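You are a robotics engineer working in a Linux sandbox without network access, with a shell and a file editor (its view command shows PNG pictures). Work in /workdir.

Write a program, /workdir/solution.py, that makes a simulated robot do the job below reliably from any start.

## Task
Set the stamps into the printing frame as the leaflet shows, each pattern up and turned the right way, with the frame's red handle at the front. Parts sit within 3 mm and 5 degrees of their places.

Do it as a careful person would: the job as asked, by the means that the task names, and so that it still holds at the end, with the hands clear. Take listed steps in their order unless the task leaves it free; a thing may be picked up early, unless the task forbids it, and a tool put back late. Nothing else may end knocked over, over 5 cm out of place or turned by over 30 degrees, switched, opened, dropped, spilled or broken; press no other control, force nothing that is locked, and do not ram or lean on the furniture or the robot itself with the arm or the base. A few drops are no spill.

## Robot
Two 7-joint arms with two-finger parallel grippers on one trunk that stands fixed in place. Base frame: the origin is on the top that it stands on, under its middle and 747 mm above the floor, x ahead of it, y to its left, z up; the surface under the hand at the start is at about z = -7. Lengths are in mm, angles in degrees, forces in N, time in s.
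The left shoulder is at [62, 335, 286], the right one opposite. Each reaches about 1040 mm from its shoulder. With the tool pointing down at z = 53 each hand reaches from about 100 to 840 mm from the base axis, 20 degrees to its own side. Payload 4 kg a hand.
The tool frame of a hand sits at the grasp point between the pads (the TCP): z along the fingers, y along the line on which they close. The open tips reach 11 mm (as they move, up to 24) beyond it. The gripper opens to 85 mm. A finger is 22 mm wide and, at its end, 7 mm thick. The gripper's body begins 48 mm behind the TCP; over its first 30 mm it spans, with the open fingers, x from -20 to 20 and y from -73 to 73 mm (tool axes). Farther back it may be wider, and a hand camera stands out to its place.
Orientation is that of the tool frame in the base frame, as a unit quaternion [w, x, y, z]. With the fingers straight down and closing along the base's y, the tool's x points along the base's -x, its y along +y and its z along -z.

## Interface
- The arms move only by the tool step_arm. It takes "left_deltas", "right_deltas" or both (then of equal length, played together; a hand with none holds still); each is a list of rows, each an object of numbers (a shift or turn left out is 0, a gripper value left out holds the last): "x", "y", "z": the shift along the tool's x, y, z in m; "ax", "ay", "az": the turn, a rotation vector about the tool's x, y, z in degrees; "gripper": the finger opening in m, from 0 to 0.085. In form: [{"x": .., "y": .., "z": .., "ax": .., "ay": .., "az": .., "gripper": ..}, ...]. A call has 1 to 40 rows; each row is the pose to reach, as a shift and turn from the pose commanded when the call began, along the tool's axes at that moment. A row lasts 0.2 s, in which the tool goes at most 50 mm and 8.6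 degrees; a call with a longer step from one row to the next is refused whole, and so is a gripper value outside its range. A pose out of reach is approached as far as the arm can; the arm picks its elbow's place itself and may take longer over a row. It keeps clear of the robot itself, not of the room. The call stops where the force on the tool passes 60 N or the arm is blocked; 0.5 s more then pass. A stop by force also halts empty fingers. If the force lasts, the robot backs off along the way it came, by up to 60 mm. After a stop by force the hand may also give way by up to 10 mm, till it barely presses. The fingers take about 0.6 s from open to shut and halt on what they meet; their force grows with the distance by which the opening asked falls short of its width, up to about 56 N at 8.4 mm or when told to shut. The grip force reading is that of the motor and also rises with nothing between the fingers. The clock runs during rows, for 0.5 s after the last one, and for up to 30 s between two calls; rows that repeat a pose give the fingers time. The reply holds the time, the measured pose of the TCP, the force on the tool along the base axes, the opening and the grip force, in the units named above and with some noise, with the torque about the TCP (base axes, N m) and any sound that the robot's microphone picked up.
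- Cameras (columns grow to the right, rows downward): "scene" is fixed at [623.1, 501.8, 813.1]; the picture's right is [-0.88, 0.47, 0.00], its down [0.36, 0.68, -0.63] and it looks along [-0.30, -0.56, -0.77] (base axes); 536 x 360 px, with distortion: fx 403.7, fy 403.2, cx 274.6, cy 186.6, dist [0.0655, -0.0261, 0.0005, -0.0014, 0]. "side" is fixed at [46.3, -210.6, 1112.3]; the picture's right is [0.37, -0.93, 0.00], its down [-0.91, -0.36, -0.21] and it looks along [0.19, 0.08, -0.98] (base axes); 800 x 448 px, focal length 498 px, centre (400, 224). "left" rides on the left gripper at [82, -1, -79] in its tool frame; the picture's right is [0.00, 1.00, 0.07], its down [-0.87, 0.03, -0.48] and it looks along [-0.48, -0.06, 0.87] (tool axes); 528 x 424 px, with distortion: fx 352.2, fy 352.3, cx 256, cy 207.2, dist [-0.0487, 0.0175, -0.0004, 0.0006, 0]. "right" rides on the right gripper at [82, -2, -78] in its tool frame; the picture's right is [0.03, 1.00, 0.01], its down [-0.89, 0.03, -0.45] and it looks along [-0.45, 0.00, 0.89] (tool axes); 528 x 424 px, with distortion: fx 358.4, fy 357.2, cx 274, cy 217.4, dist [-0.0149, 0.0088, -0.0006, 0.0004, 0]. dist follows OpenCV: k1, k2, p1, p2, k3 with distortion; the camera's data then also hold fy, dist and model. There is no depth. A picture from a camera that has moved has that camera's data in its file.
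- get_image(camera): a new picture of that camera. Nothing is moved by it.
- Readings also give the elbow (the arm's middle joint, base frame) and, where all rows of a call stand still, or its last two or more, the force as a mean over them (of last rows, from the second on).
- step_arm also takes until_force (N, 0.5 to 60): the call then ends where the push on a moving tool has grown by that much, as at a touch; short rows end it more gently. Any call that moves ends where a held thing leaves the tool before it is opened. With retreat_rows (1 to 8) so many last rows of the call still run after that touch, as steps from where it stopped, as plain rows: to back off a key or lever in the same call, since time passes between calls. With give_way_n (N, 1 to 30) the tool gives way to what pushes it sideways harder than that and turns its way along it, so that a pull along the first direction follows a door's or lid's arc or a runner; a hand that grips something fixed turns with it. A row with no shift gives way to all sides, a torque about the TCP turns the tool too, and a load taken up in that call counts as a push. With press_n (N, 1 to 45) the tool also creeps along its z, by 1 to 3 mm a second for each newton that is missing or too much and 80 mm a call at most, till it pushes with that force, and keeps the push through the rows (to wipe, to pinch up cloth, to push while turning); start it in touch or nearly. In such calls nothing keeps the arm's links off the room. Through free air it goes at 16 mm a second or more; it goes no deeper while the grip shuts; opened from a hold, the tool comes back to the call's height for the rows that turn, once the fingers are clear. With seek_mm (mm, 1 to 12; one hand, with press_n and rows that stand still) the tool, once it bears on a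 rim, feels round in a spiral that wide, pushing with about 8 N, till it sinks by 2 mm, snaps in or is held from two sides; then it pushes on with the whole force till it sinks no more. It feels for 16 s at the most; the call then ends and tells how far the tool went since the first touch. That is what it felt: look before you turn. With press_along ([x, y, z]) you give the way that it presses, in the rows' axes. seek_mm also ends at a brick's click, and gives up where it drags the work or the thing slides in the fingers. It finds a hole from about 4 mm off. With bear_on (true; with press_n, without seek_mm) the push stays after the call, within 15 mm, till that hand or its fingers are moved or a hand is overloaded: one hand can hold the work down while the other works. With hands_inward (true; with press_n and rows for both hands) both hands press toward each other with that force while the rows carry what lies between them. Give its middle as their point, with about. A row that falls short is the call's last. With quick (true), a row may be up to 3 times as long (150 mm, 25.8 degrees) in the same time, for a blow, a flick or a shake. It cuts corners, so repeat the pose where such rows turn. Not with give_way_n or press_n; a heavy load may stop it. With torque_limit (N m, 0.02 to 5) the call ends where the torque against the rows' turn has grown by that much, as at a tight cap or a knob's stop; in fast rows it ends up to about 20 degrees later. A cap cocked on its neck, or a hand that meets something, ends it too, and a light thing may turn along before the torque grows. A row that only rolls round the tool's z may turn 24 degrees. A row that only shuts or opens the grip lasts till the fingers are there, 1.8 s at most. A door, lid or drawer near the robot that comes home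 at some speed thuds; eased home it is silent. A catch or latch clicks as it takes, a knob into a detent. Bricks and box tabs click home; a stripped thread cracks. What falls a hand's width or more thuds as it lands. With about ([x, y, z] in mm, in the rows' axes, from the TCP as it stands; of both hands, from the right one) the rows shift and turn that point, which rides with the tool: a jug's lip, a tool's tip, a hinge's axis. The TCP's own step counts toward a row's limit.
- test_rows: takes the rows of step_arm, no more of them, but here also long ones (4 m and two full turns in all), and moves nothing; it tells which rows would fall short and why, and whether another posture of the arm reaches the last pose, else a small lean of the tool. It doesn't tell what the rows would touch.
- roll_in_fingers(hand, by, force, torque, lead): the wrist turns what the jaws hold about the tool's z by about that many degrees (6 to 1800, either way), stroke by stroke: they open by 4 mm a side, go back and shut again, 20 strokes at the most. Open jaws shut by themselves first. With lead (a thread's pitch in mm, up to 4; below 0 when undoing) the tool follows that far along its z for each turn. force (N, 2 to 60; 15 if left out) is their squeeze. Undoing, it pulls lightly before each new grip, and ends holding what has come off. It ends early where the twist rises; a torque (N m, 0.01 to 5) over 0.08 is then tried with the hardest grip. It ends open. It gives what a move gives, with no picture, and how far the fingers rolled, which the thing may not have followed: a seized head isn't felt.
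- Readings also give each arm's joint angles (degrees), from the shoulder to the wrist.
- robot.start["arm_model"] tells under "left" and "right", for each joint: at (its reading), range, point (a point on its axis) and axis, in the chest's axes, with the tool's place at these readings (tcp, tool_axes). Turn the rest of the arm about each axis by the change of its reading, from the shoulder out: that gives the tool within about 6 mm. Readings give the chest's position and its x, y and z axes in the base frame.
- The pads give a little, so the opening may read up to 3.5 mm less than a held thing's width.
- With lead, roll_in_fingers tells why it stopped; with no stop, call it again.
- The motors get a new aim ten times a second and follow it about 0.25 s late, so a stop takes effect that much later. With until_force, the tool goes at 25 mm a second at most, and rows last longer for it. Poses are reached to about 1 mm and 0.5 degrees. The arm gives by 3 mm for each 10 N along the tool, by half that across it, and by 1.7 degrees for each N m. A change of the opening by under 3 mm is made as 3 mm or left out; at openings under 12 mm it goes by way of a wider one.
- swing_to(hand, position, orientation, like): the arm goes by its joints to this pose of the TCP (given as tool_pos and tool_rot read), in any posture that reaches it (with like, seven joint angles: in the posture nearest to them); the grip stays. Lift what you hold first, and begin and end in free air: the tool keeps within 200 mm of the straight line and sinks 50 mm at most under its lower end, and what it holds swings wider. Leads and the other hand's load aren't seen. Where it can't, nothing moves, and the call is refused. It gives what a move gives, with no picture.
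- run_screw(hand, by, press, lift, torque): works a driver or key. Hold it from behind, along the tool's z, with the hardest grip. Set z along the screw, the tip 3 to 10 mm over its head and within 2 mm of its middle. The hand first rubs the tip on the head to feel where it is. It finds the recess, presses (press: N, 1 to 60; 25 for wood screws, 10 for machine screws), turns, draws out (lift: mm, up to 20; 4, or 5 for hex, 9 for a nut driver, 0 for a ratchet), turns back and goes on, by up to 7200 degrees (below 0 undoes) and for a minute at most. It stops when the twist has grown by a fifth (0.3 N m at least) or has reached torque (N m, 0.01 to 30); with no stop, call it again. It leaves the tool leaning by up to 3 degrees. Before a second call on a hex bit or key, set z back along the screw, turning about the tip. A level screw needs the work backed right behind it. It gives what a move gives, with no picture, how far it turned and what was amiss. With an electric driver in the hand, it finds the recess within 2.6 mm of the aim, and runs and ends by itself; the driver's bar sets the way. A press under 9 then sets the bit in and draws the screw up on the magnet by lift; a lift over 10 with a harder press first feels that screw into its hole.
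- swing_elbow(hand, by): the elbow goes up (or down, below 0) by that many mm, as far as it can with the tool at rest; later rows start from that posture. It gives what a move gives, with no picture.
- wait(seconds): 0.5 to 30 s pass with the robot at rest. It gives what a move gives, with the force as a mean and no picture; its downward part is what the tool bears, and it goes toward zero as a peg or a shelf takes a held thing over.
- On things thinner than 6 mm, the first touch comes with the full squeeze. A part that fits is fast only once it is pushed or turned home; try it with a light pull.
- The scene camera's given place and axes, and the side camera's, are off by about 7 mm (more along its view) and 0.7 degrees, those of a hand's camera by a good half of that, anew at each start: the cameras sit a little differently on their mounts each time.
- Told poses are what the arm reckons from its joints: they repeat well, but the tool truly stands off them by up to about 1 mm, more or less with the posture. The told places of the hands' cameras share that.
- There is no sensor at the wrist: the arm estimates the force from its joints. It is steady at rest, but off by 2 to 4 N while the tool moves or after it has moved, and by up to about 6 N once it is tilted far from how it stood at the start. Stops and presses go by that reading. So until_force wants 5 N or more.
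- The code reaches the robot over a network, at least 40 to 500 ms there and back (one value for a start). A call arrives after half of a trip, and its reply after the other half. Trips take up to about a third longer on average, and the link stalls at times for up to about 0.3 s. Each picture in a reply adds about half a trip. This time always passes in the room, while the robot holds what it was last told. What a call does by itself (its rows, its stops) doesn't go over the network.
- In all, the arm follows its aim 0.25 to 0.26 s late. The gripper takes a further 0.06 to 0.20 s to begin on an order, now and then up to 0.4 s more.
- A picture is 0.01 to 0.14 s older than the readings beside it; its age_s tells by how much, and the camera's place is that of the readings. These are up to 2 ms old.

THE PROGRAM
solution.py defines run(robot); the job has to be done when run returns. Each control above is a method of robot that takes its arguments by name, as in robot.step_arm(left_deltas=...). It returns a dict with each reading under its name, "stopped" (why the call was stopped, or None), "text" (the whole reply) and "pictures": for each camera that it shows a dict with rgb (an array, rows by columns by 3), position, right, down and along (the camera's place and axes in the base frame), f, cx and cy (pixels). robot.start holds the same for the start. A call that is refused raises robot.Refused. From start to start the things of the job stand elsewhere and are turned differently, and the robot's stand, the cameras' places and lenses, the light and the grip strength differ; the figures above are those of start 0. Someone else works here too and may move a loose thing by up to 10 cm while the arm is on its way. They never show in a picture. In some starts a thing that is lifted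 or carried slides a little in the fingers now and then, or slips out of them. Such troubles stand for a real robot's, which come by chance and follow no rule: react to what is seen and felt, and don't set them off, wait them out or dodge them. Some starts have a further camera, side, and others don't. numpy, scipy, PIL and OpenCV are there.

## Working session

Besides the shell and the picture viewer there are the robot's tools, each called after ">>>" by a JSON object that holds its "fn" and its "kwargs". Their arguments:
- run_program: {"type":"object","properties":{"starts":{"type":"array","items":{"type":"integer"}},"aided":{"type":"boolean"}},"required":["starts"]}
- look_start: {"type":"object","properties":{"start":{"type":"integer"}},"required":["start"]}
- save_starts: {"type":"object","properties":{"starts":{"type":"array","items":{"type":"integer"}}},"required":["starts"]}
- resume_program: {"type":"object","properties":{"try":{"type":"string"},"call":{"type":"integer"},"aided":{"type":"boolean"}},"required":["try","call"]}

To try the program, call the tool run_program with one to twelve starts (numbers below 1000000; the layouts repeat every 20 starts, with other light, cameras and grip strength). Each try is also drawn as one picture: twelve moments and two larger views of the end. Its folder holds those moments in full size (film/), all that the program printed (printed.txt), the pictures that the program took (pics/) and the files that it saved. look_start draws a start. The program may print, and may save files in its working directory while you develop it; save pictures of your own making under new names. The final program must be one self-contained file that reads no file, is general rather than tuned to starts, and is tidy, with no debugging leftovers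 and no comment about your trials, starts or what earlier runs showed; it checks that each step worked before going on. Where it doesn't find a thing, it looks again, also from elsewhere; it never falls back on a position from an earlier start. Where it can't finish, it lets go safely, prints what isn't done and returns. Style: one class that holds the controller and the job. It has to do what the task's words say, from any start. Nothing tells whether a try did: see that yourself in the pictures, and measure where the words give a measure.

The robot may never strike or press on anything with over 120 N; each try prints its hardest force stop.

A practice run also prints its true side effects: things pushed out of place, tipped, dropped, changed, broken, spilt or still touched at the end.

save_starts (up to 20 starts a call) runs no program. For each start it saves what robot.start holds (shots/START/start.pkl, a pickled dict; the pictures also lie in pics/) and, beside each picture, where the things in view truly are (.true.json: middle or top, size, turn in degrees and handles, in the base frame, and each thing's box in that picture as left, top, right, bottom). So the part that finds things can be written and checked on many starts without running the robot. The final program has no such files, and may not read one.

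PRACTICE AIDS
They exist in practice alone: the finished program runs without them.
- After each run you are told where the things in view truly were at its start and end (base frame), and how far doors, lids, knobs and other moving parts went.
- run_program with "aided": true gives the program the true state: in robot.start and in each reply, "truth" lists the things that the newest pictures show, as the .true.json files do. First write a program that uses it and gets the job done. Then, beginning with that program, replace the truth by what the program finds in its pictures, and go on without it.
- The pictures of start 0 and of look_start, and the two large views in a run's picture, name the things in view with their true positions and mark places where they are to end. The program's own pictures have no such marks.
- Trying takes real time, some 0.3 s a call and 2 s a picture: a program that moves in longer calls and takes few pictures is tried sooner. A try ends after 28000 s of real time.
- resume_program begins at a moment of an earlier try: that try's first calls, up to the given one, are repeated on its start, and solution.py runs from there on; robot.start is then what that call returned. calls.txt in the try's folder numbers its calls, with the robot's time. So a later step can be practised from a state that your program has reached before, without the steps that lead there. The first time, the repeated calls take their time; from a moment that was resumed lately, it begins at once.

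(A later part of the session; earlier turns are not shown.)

View /workdir/tmp/m_side_0.png

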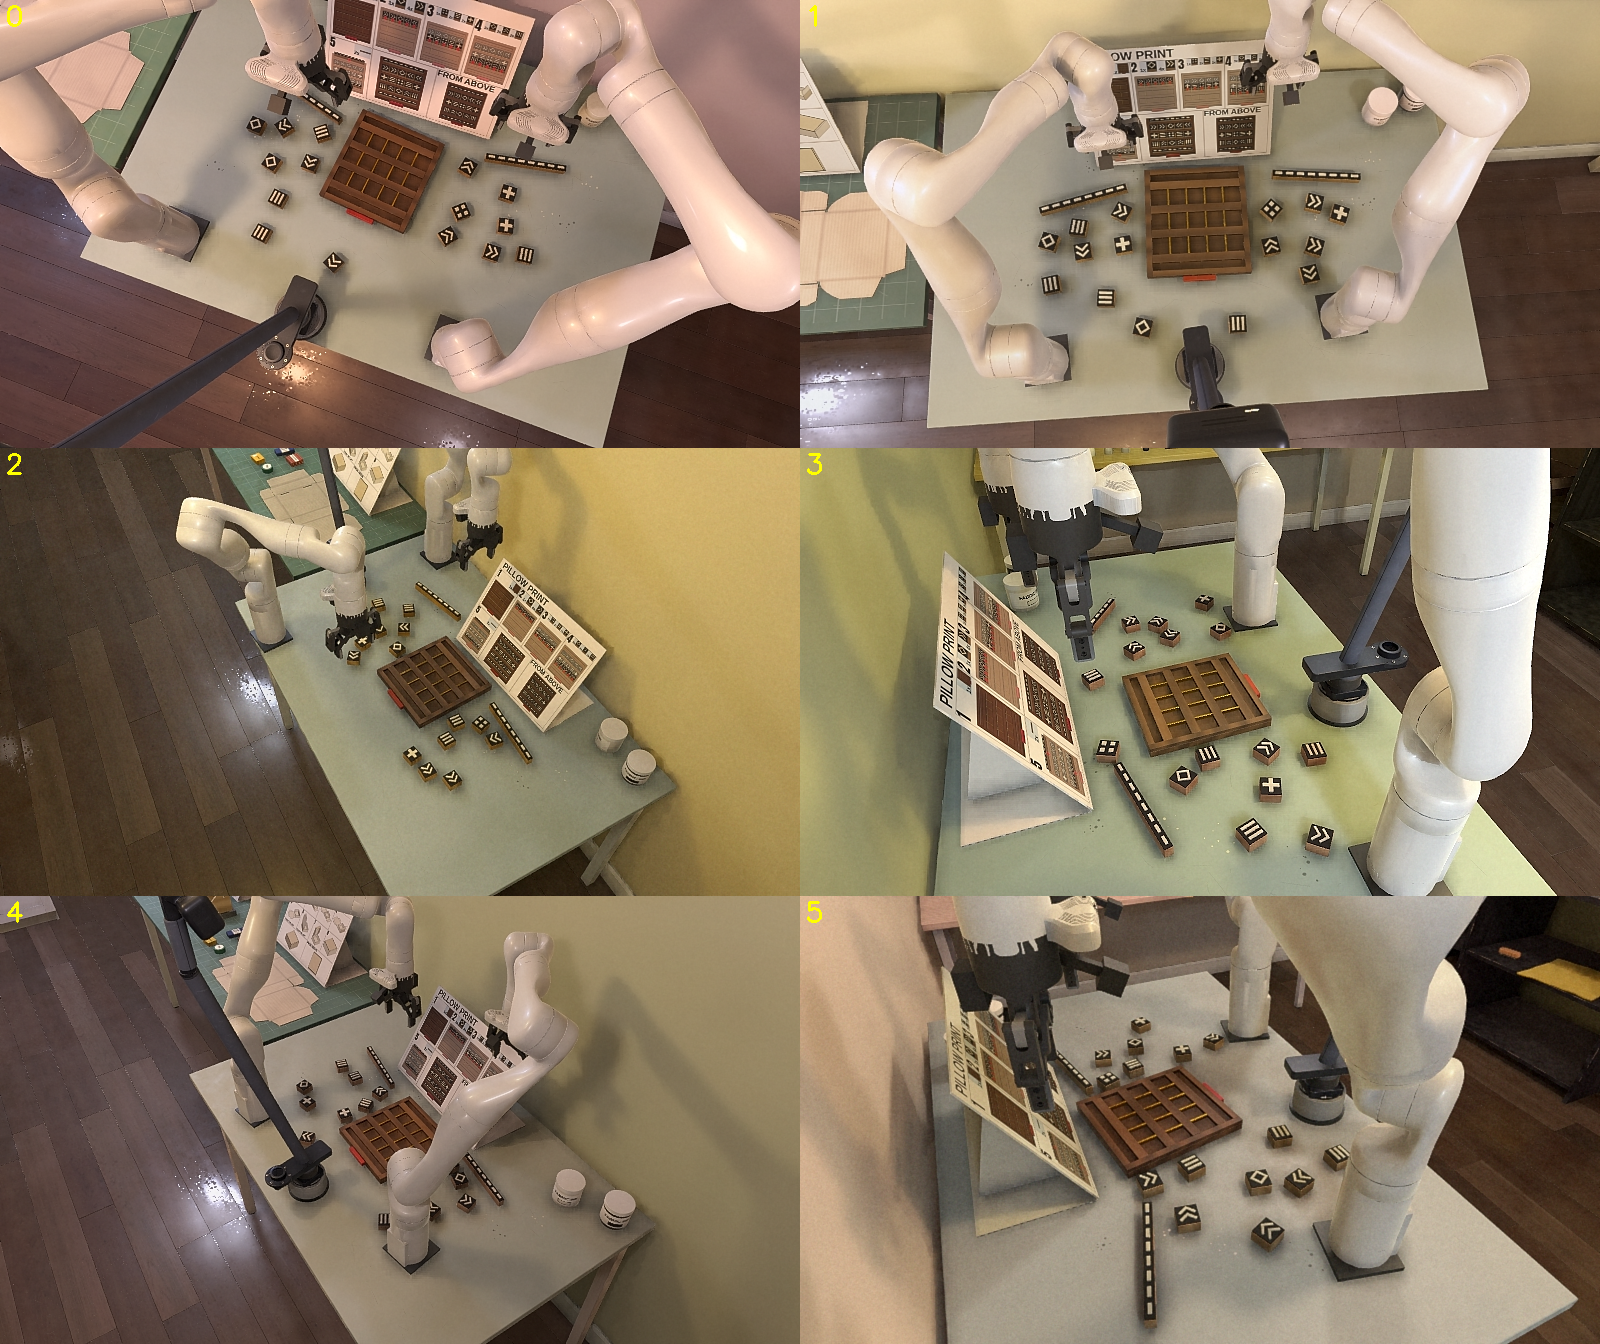

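View /workdir/tmp/m_side_1.png

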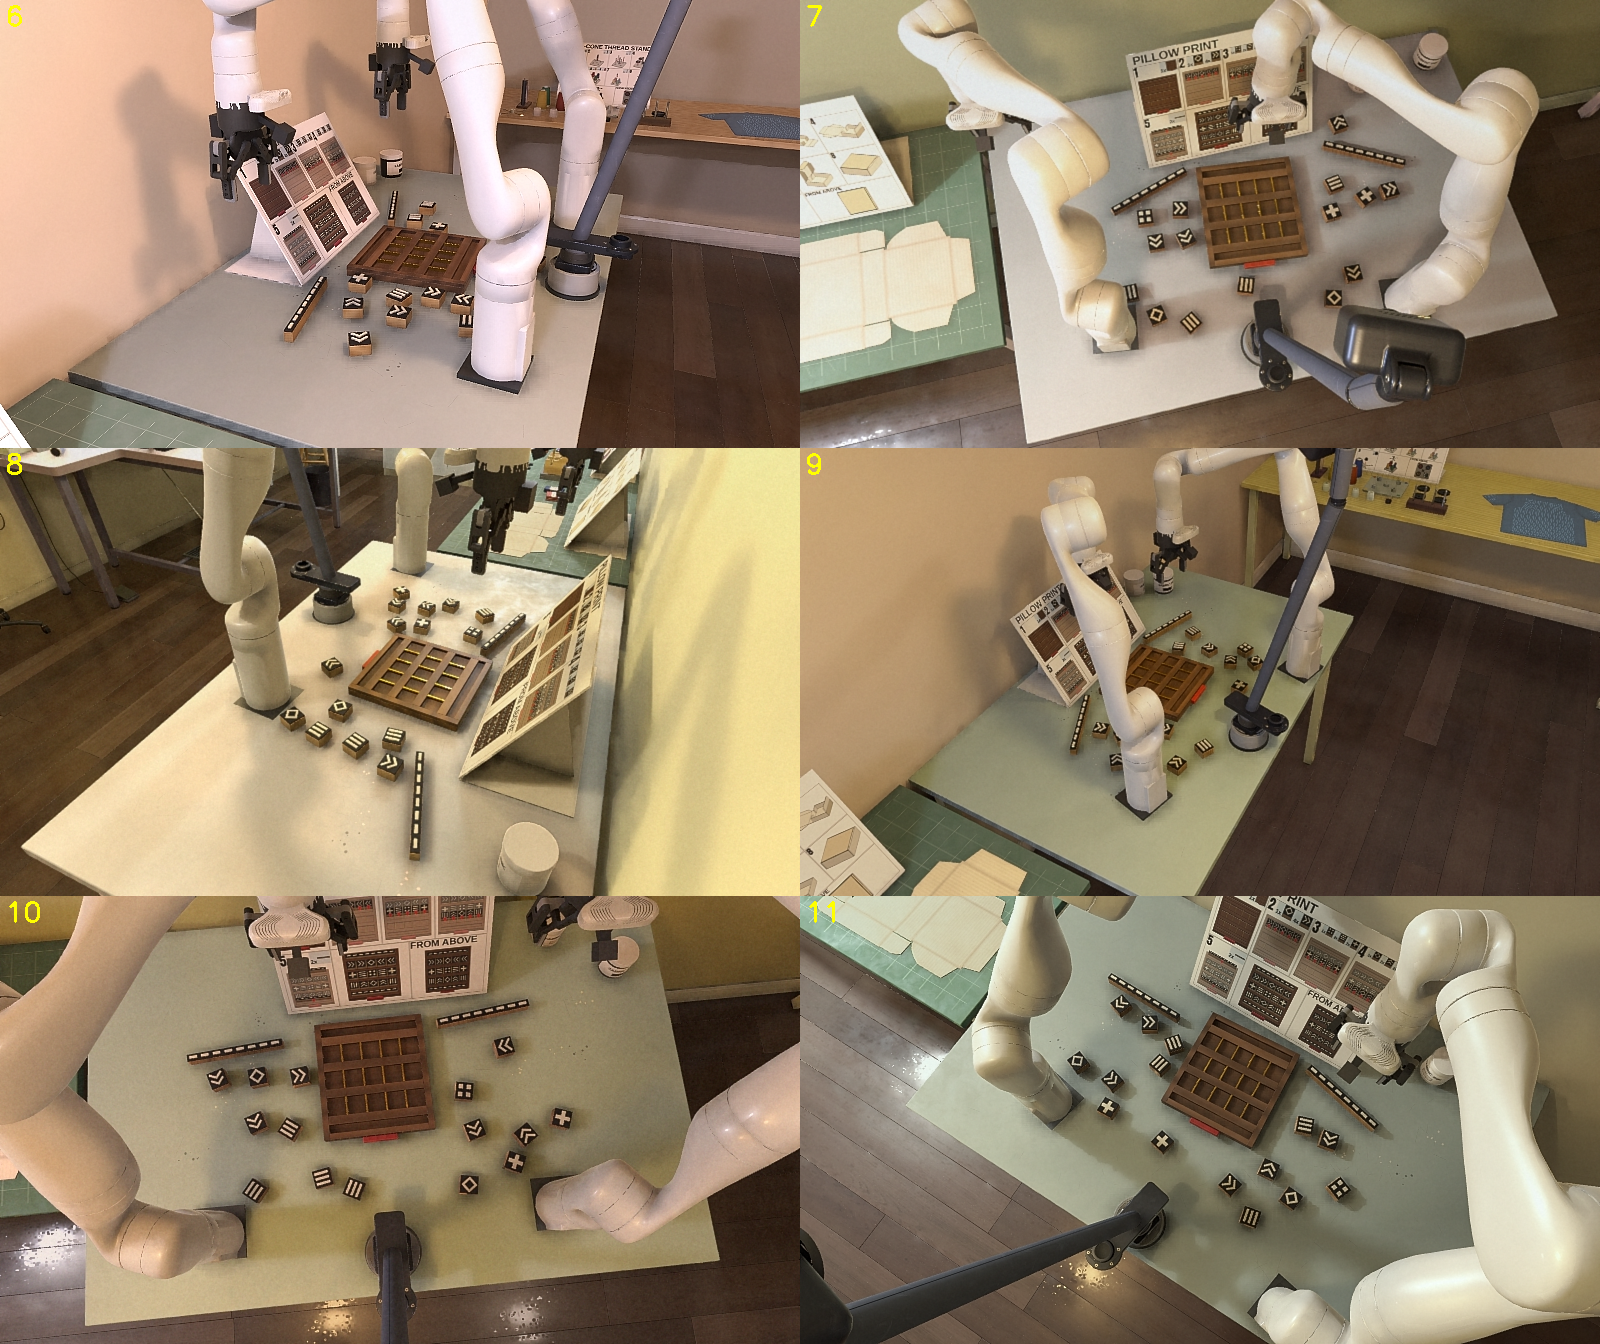

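View /workdir/tmp/m_side_2.png

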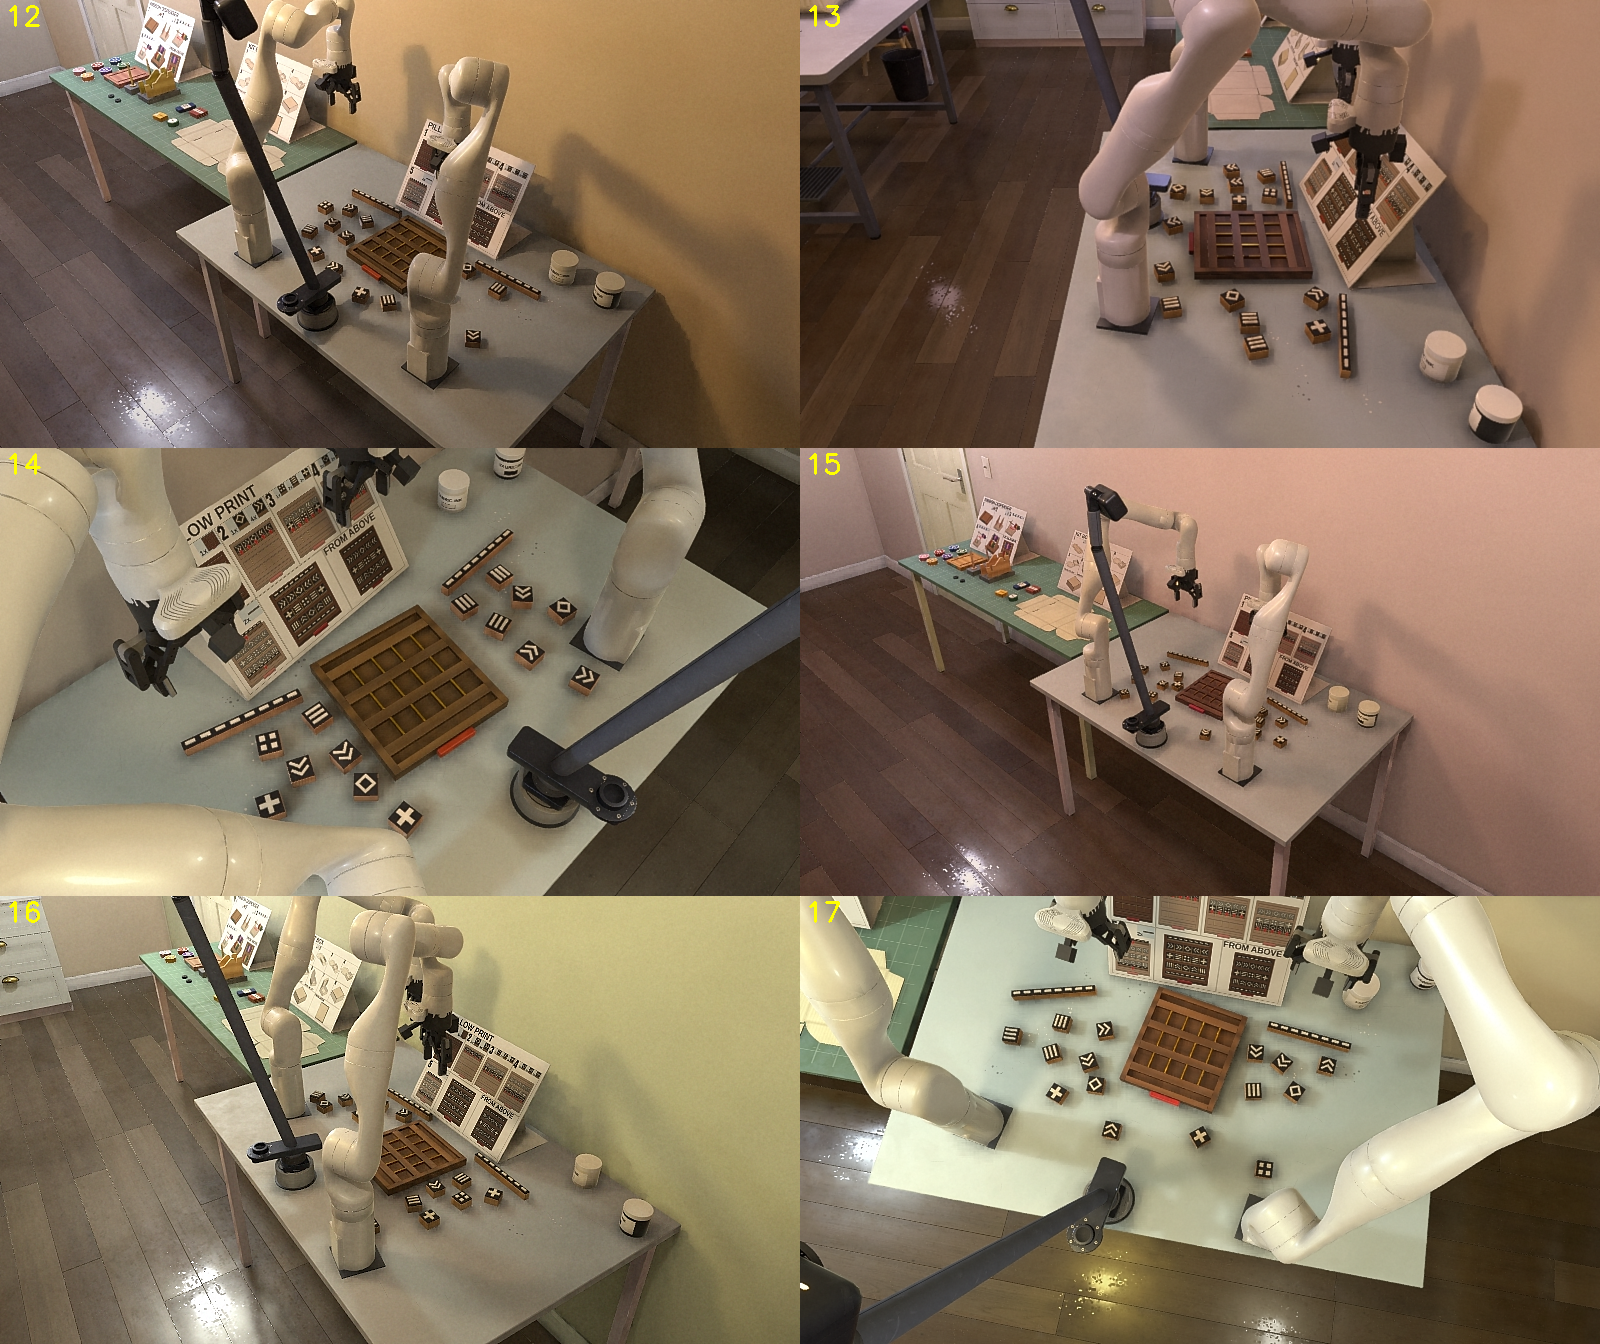

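View /workdir/tmp/m_left_0.png

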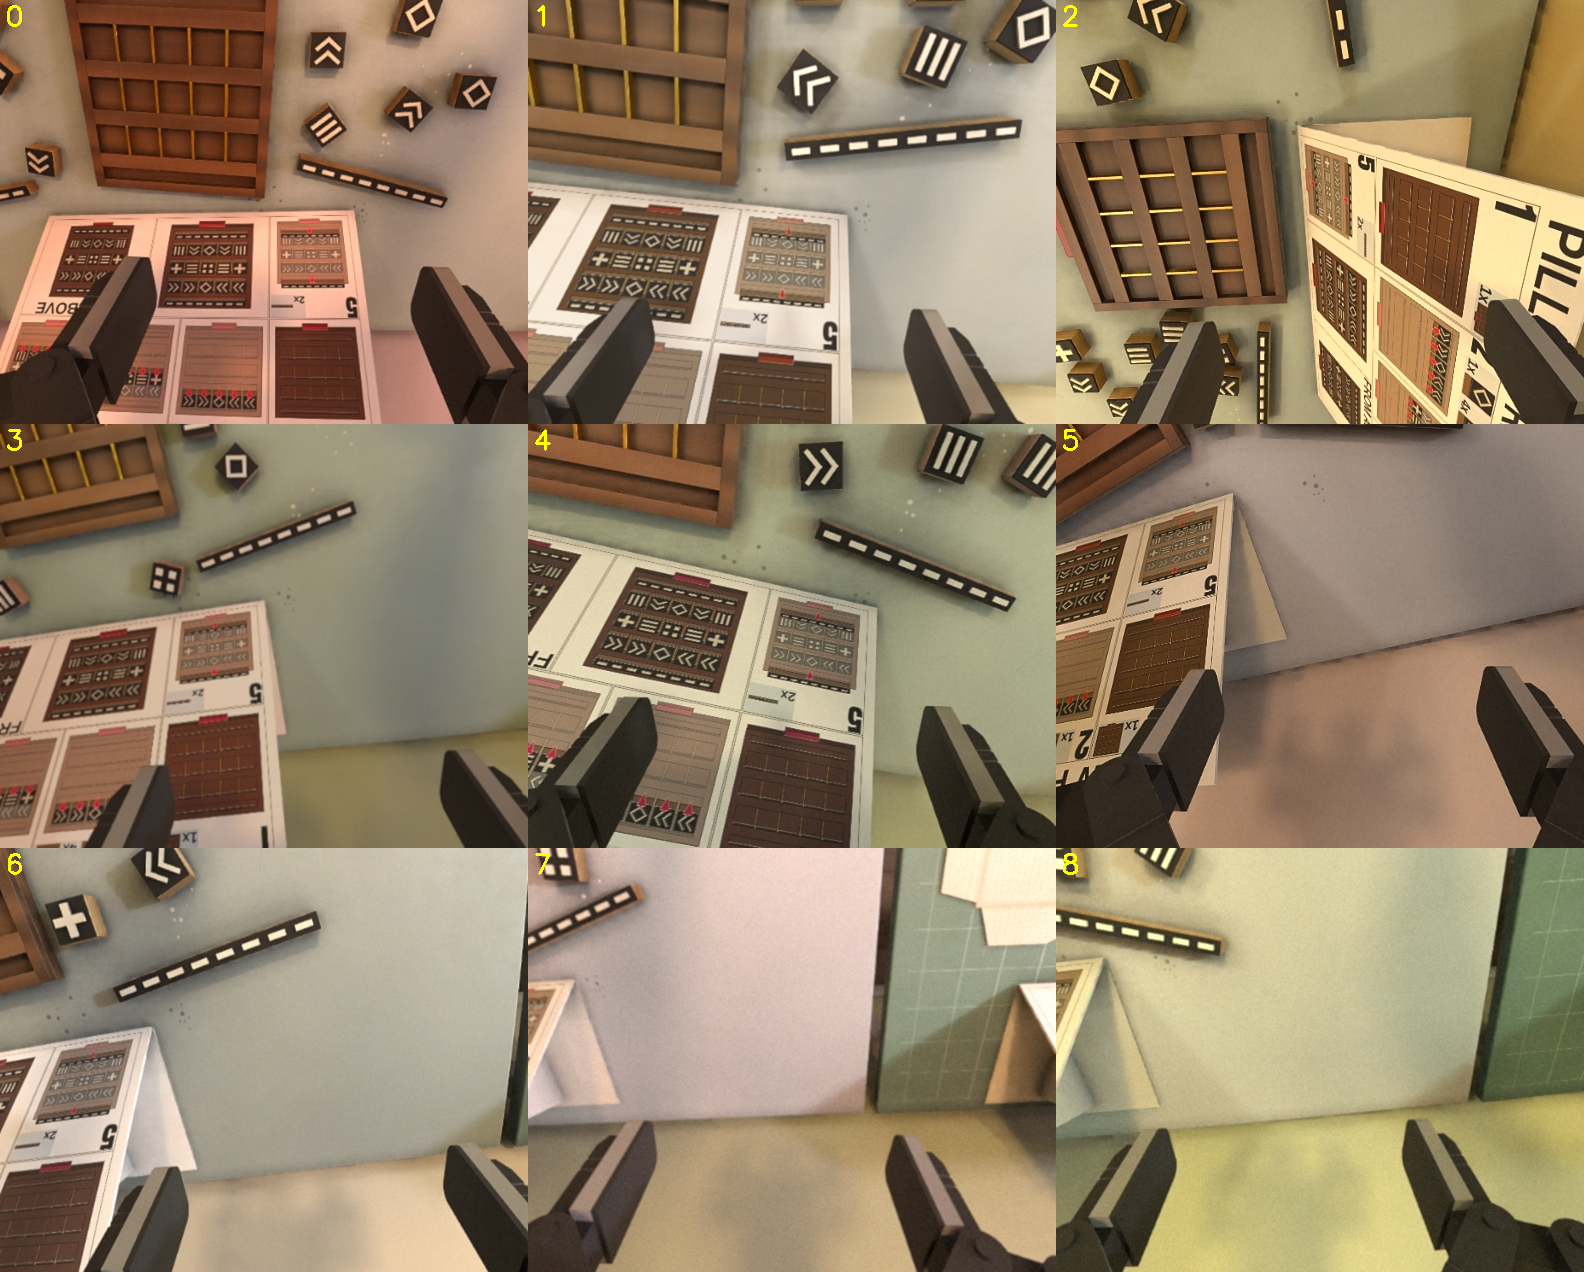

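```bash
cd /workdir; mkdir -p dev; cat > dev/base.py <<'E'
import numpy as np, cv2, pickle
from scipy.spatial.transform import Rotation as Rot
def quatR(q): return Rot.from_quat([q[1],q[2],q[3],q[0]]).as_matrix()
DOWN=np.diag([-1.,1,-1])
def Rz(a): return Rot.from_euler('z',a,degrees=True).as_matrix()
def Ry(a): return Rot.from_euler('y',a,degrees=True).as_matrix()
class B:
    def __init__(s,robot):
        s.r=robot; s.last=robot.start
        s.cmd={h:(np.array(s.last[h+'_tool_pos']),quatR(s.last[h+'_tool_rot'])) for h in('left','right')}
        s.n=0
    def move(s,h,p,R,grip=None,step=40,ang=8,**kw):
        p=np.array(p,float); p0,R0=s.cmd[h]
        d=R0.T@(p-p0); rv=Rot.from_matrix(R0.T@R).as_rotvec(degrees=True)
        n=max(1,int(np.ceil(max(np.linalg.norm(d)/step,np.linalg.norm(rv)/ang))))
        rows=[]
        for i in range(1,n+1):
            a=d*i/n/1000;b=rv*i/n
            r=dict(x=a[0],y=a[1],z=a[2],ax=b[0],ay=b[1],az=b[2])
            if grip is not None: r['gripper']=grip/1000
            rows.append(r)
        s.last=s.r.step_arm(**{h+'_deltas':rows},**kw)
        s.cmd[h]=(p,R)
        print(h,np.round(p,1),'->',s.last[h+'_tool_pos'],s.last[h+'_tool_rot'],s.last['stopped'],s.last[h+'_joint angles'],s.last[h+'_contact_force'],s.last['t'],list(s.last['pictures']))
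        return s.last
    def pic(s,h,name):
        o=s.r.get_image(camera=h)
        pickle.dump(o,open(f'{name}.pkl','wb'))
        return o
E
cat dev/base.py > solution.py; cat >> solution.py <<'E'
def run(robot):
    b=B(robot)
    o=b.move('left',[330,150,300],DOWN)
    print(o['text']); print([k for k in o])
    b.move('right',[400,-250,300],DOWN)
    b.move('right',[400,-40,200],Ry(25)@DOWN)
    o=b.pic('right','a0'); print(o['text']);print([k for k in o])
    b.move('right',[370,-40,120],Ry(25)@DOWN)
    b.pic('right','a1')
    b.move('right',[400,-40,200],Ry(-15)@DOWN)
    b.pic('right','a2')
    b.move('right',[480,-40,110],Ry(-10)@DOWN)
    b.pic('right','a3')
    b.move('right',[470,-180,110],Ry(-10)@DOWN)
    b.pic('right','a4')
    b.move('right',[520,-160,220],Ry(-25)@DOWN)
    b.pic('right','a5')
    b.move('right',[520,0,220],Ry(-25)@DOWN)
    b.pic('right','a6')
    print(robot.test_rows(right_deltas=[dict(x=0.4,y=0.1),dict(x=0.5,y=0.,z=0.2)]))
E
```

```text
(no output)
```

>>> {"fn": "run_program", "kwargs": {"starts": [0], "aided": true}}

```text
start 0: the program ran to its end; ended at 19 s after 17 calls; force stops 0; side effects: none; picture: runs/003_start0/film.png
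truly, at the start (base frame, mm): printing frame middle [367.0, -41.0, 4.0], turned -93.0 degrees; chevron stamp middle [325.0, 121.0, 5.0], turned -180.0 degrees; chevron stamp middle [385.0, 214.0, 5.0], turned 147.0 degrees; diamond stamp middle [293.0, 205.0, 5.0], turned 80.0 degrees; chevron stamp middle [132.0, -21.0, 5.0], turned 159.0 degrees; chevron stamp middle [283.0, -341.0, 5.0], turned -88.0 degrees; cross stamp middle [352.0, -350.0, 5.0], turned -166.0 degrees; bar stamp middle [133.0, 156.0, 5.0], turned 175.0 degrees; dot stamp middle [345.0, -245.0, 5.0], turned -136.0 degrees; bar stamp middle [305.0, -412.0, 5.0], turned 8.0 degrees; cross stamp middle [426.0, -330.0, 5.0], turned 3.0 degrees; bar stamp middle [404.0, 126.0, 5.0], turned -50.0 degrees; chevron stamp middle [281.0, -236.0, 5.0], turned -38.0 degrees; diamond stamp middle [364.0, 277.0, 5.0], turned 88.0 degrees; chevron stamp middle [451.0, -223.0, 5.0], turned -10.0 degrees; bar stamp middle [220.0, 155.0, 5.0], turned 176.0 degrees
truly, at the end (base frame, mm): printing frame middle [367.0, -41.0, 4.0], turned -93.0 degrees; chevron stamp middle [325.0, 121.0, 5.0], turned -180.0 degrees; chevron stamp middle [385.0, 214.0, 5.0], turned 147.0 degrees; diamond stamp middle [293.0, 205.0, 5.0], turned 80.0 degrees; chevron stamp middle [132.0, -21.0, 5.0], turned 159.0 degrees; chevron stamp middle [283.0, -341.0, 5.0], turned -88.0 degrees; cross stamp middle [352.0, -350.0, 5.0], turned -166.0 degrees; bar stamp middle [133.0, 156.0, 5.0], turned 175.0 degrees; dot stamp middle [345.0, -245.0, 5.0], turned -136.0 degrees; bar stamp middle [305.0, -412.0, 5.0], turned 8.0 degrees; cross stamp middle [426.0, -330.0, 5.0], turned 3.0 degrees; bar stamp middle [404.0, 126.0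, 5.0], turned -50.0 degrees; chevron stamp middle [281.0, -236.0, 5.0], turned -38.0 degrees; diamond stamp middle [364.0, 277.0, 5.0], turned 88.0 degrees; chevron stamp middle [451.0, -223.0, 5.0], turned -10.0 degrees; bar stamp middle [220.0, 155.0, 5.0], turned 176.0 degrees
e base axes)", 'right hand would fall short': "row 2 (row 2: the arm would meet the robot's body; short by 153.0 mm and 0.0 degrees; no clear posture reaches the last pose from here; it does with the tool turned by [-10.0, 11.0, -4.0] degrees about the base axes)", 'truth': [{'name': 'printing frame', 'centre': [367.0, -41.0, 4.0], 'size': [212.0, 243.0, 23.0], 'yaw': -93.0, 'tilt': 0, 'foot_top_z': [-7.0, 16.0]}, {'name': 'chevron stamp', 'centre': [325.0, 121.0, 5.0], 'size': [34.0, 34.0, 24.0], 'yaw': -180.0, 'tilt': 0, 'foot_top_z': [-7.0, 17.0]}, {'name': 'chevron stamp', 'centre': [385.0, 214.0, 5.0], 'size': [34.0, 34.0, 24.0], 'yaw': 147.0, 'tilt': 0, 'foot_top_z': [-7.0, 17.0]}, {'name': 'diamond stamp', 'centre': [293.0, 205.0, 5.0], 'size': [34.0, 34.0, 24.0], 'yaw': 80.0, 'tilt': 0, 'foot_top_z': [-7.0, 17.0]}, {'name': 'chevron stamp', 'centre': [132.0, -21.0, 5.0], 'size': [34.0, 34.0, 24.0], 'yaw': 159.0, 'tilt': 0, 'foot_top_z': [-7.0, 17.0]}, {'name': 'chevron stamp', 'centre': [283.0, -341.0, 5.0], 'size': [34.0, 34.0, 24.0], 'yaw': -88.0, 'tilt': 0, 'foot_top_z': [-7.0, 17.0]}, {'name': 'cross stamp', 'centre': [352.0, -350.0, 5.0], 'size': [34.0, 34.0, 24.0], 'yaw': -166.0, 'tilt': 0, 'foot_top_z': [-7.0, 17.0]}, {'name': 'bar stamp', 'centre': [133.0, 156.0, 5.0], 'size': [34.0, 34.0, 24.0], 'yaw': 175.0, 'tilt': 0, 'foot_top_z': [-7.0, 17.0]}, {'name': 'dot stamp', 'centre': [345.0, -245.0, 5.0], 'size': [34.0, 34.0, 24.0], 'yaw': -136.0, 'tilt': 0, 'foot_top_z': [-7.0, 17.0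]}, {'name': 'bar stamp', 'centre': [305.0, -412.0, 5.0], 'size': [34.0, 34.0, 24.0], 'yaw': 8.0, 'tilt': 0, 'foot_top_z': [-7.0, 17.0]}, {'name': 'cross stamp', 'centre': [426.0, -330.0, 5.0], 'size': [34.0, 34.0, 24.0], 'yaw': 3.0, 'tilt': 0, 'foot_top_z': [-7.0, 17.0]}, {'name': 'bar stamp', 'centre': [404.0, 126.0, 5.0], 'size': [34.0, 34.0, 24.0], 'yaw': -50.0, 'tilt': 0, 'foot_top_z': [-7.0, 17.0]}, {'name': 'chevron stamp', 'centre': [281.0, -236.0, 5.0], 'size': [34.0, 34.0, 24.0], 'yaw': -38.0, 'tilt': 0, 'foot_top_z': [-7.0, 17.0]}, {'name': 'diamond stamp', 'centre': [364.0, 277.0, 5.0], 'size': [34.0, 34.0, 24.0], 'yaw': 88.0, 'tilt': 0, 'foot_top_z': [-7.0, 17.0]}, {'name': 'chevron stamp', 'centre': [451.0, -223.0, 5.0], 'size': [34.0, 34.0, 24.0], 'yaw': -10.0, 'tilt': 0, 'foot_top_z': [-7.0, 17.0]}, {'name': 'bar stamp', 'centre': [220.0, 155.0, 5.0], 'size': [34.0, 34.0, 24.0], 'yaw': 176.0, 'tilt': 0, 'foot_top_z': [-7.0, 17.0]}], 'pictures': {}}
```

```bash
cd /workdir; ls -R runs/003_start0; cut -c1-700 runs/003_start0/printed.txt; cat runs/003_start0/calls.txt | cut -c1-200
```

```text
runs/003_start0:
a0.pkl
a1.pkl
a2.pkl
a3.pkl
a4.pkl
a5.pkl
a6.pkl
calls.txt
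film
film.png
pics
printed.txt
solution.py

runs/003_start0/film:
00_0s.png
01_0s.png
02_5s.png
03_5s.png
04_5s.png
05_10s.png
06_10s.png
07_16s.png
08_16s.png
09_16s.png
10_19s.png
11_19s.png

runs/003_start0/pics:
000_left.json
000_left.png
000_right.json
000_right.png
000_scene.json
000_scene.png
000_side.json
000_side.png
005_right.json
005_right.png
007_right.json
007_right.png
009_right.json
009_right.png
012_right.json
012_right.png
014_right.json
014_right.png
017_right.json
017_right.png
019_right.json
019_right.png
left [330. 150. 300.] -> [329.7, 150.3, 299.5] [0.002, 0.0, 1.0, 0.0] None [20.9, 3.7, -13.5, 104.3, 1.0, 71.9, 145.4] [0.3, -0.1, 0.5] 1.4 []
t: 1.4
left_tool_pos: [329.7, 150.3, 299.5]
left_tool_rot: [0.002, 0.0, 1.0, 0.0]
left_contact_force: [0.3, -0.1, 0.5]
left_wrist_torque: [0.05, 0.06, -0.11]
left_finger_gap: 85.1
left_grip_force: 0.1
left_joint angles: [20.9, 3.7, -13.5, 104.3, 1.0, 71.9, 145.4]
left_elbow: [85.9, 325.9, 705.9]
right_tool_pos: [457.3, -293.6, 270.6]
right_tool_rot: [0.0, 0.001, 1.0, 0.0]
right_contact_force: [0.0, 0.1, -0.1]
right_wrist_torque: [-0.01, 0.0, 0.01]
right_finger_gap: 85.1
right_grip_force: 0.0
right_joint angles: [-43.9, 42.5, -88.7, 94.9, 42.6, 85.5, 131.4]
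right_elbow: [253.0, -532.1, 599.9]
left joints allow a turn about the tool's z of: [30.0, -320.0]
chest position: [-0.0, 0.0, 285.8]
chest axes: [[1.0, 0.0001, 0.0], [-0.0001, 1.0, 0.0], [0.0, 0.0, 1.0]]
['stopped', 'text', 't', 'left_tool_pos', 'left_tool_rot', 'left_contact_force', 'left_wrist_torque', 'left_finger_gap', 'left_grip_force', 'left_joint angles', 'left_elbow', 'right_tool_pos', 'right_tool_rot', 'right_contact_force', 'right_wrist_torque', 'right_finger_gap', 'right_grip_force', 'right_joint angles', 'right_elbow', "left joints allow a turn about the tool's z of", 'chest position', 'chest axes', 'truth', 'pictures']
right [ 400. -250.  300.] -> [399.8, -249.1, 300.3] [0.003, 0.001, 1.0, -0.002] None [-44.8, 35.4, -94.7, 99.3, 35.7, 85.1, 125.4] [0.1, -1.0, -1.0] 2.6 []
right [400. -40. 200.] -> [400.4, -40.7, 201.1] [-0.217, 0.001, 0.976, -0.001] None [1.5, 58.3, -71.1, 73.4, 31.1, 93.5, 113.2] [-0.1, -0.8, -0.9] 5.3 []
taken
['stopped', 'text', 'taken', 'truth', 'pictures']
right [370. -40. 120.] -> [370.3, -40.2, 120.7] [-0.216, -0.001, 0.976, 0.001] None [0.8, 62.3, -68.1, 85.1, 34.5, 80.6, 110.1] [1.6, -1.1, -1.4] 7.8 []
right [400. -40. 200.] -> [400.2, -39.4, 200.5] [0.13, 0.001, 0.992, 0.0] None [3.8, 35.2, -67.2, 105.6, 52.7, 63.7, 88.3] [-1.2, -1.3, -1.2] 10.2 []
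right [480. -40. 110.] -> [480.8, -39.6, 109.7] [0.084, -0.002, 0.996, 0.0] None [4.0, 50.7, -59.7, 97.1, 59.9, 60.9, 95.6] [-0.1, -2.0, -1.6] 12.1 []
right [ 470. -180.  110.] -> [469.9, -180.0, 110.5] [0.086, -0.002, 0.996, 0.001] None [-18.2, 44.6, -63.6, 113.0, 61.4, 52.7, 102.7] [-1.2, -3.2, -1.2] 14.2 []
right [ 520. -160.  220.] -> [520.6, -159.8, 220.4] [0.216, -0.001, 0.976, 0.002] None [-19.8, 33.1, -68.9, 108.9, 62.5, 54.1, 102.3] [-0.3, -2.1, -1.3] 16.2 []
right [520.   0. 220.] -> [520.4, 0.6, 219.9] [0.215, -0.001, 0.977, 0.0] None [10.0, 41.6, -60.5, 91.0, 64.3, 66.9, 92.6] [-0.3, -1.9, -0.8] 18.2 []
{'stopped': None, 'text': "right hand would fall short: row 2 (row 2: the arm would meet the robot's body; short by 153.0 mm and 0.0 degrees; no clear posture reaches the last pose from here; it does with the tool turned by [-10.0, 11.0, -4.0] degrees about the base axes)", 'right hand would fall short': "row 2 (row 2: the arm would meet the robot's body; short by 153.0 mm and 0.0 degrees; no clear posture reaches the last pose from here; it does with the tool turned by [-10.0, 11.0, -4.0] degrees about the base axes)", 'truth': [{'name': 'printing frame', 'centre': [367.0, -41.0, 4.0], 'size': [212.0, 243.0, 23.0], 'yaw': -93.0, 'tilt': 0, 'foot_top_z': [-7.0, 16.0]}, {'name': 'chevron stam
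1 1.4 s step_arm
2 2.6 s step_arm
3 5.3 s step_arm
4 5.6 s get_image
5 7.8 s step_arm
6 8.1 s get_image
7 10.2 s step_arm
8 10.4 s get_image
9 12.1 s step_arm
10 12.3 s get_image
11 14.2 s step_arm
12 14.4 s get_image
13 16.2 s step_arm
14 16.5 s get_image
15 18.2 s step_arm
16 18.4 s get_image
17 18.8 s test_rows
```

View /workdir/runs/003_start0/film.png

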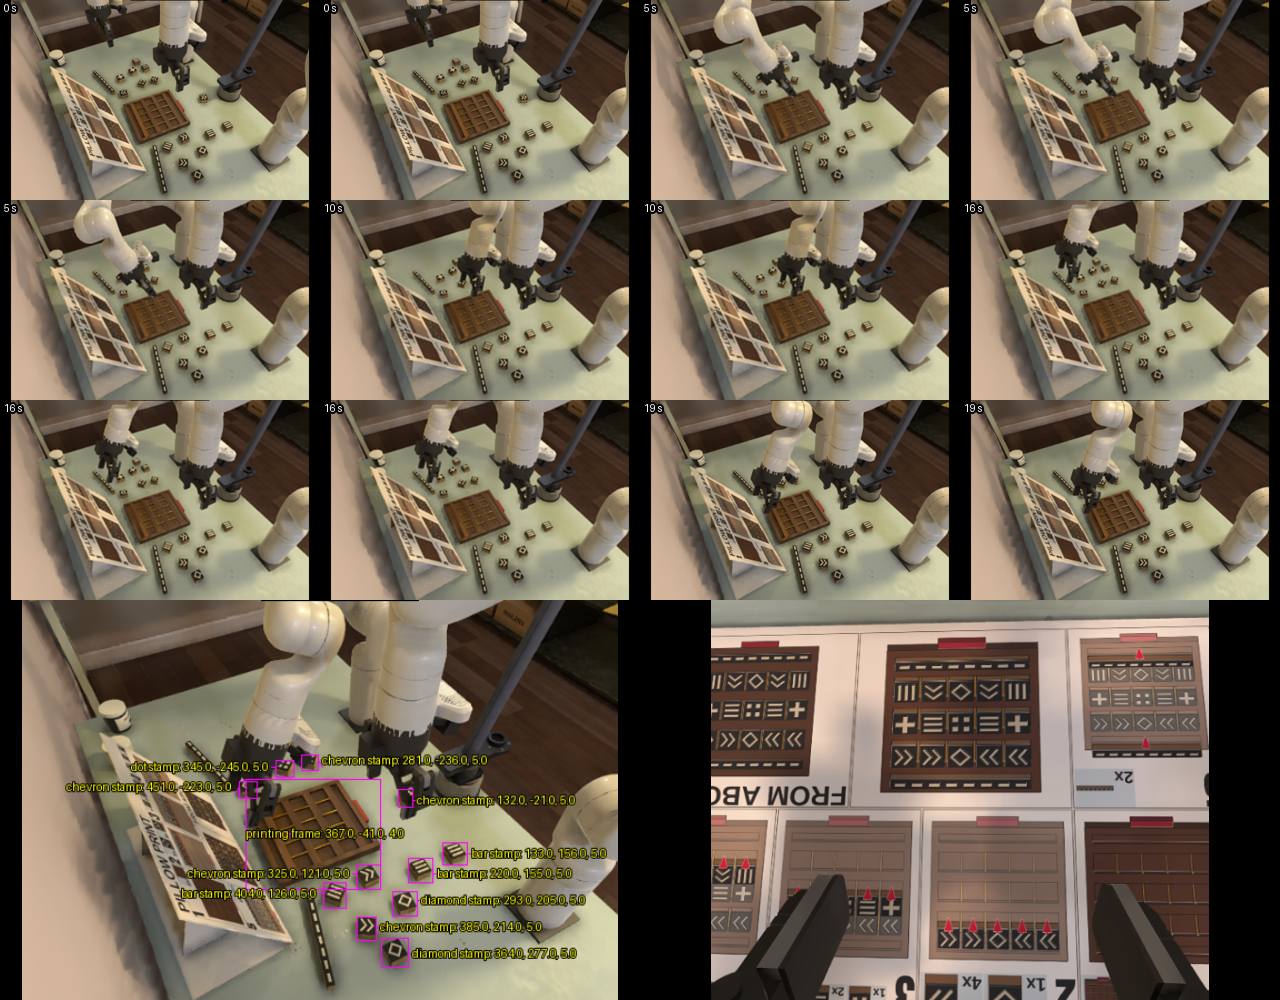

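```bash
cd /workdir; python3 -c "
import cv2,numpy as np
d='runs/003_start0/pics/'
f=lambda n:cv2.resize(cv2.imread(d+n+'_right.png')[::-1,::-1],None,fx=1.7,fy=1.7,interpolation=cv2.INTER_CUBIC)
cv2.imwrite('tmp/a.png',np.vstack([np.hstack([f('005'),f('007')]),np.hstack([f('012'),f('014')])]))
cv2.imwrite('tmp/b.png',np.hstack([f('017'),f('019')]))
"
```

```text
(no output)
```

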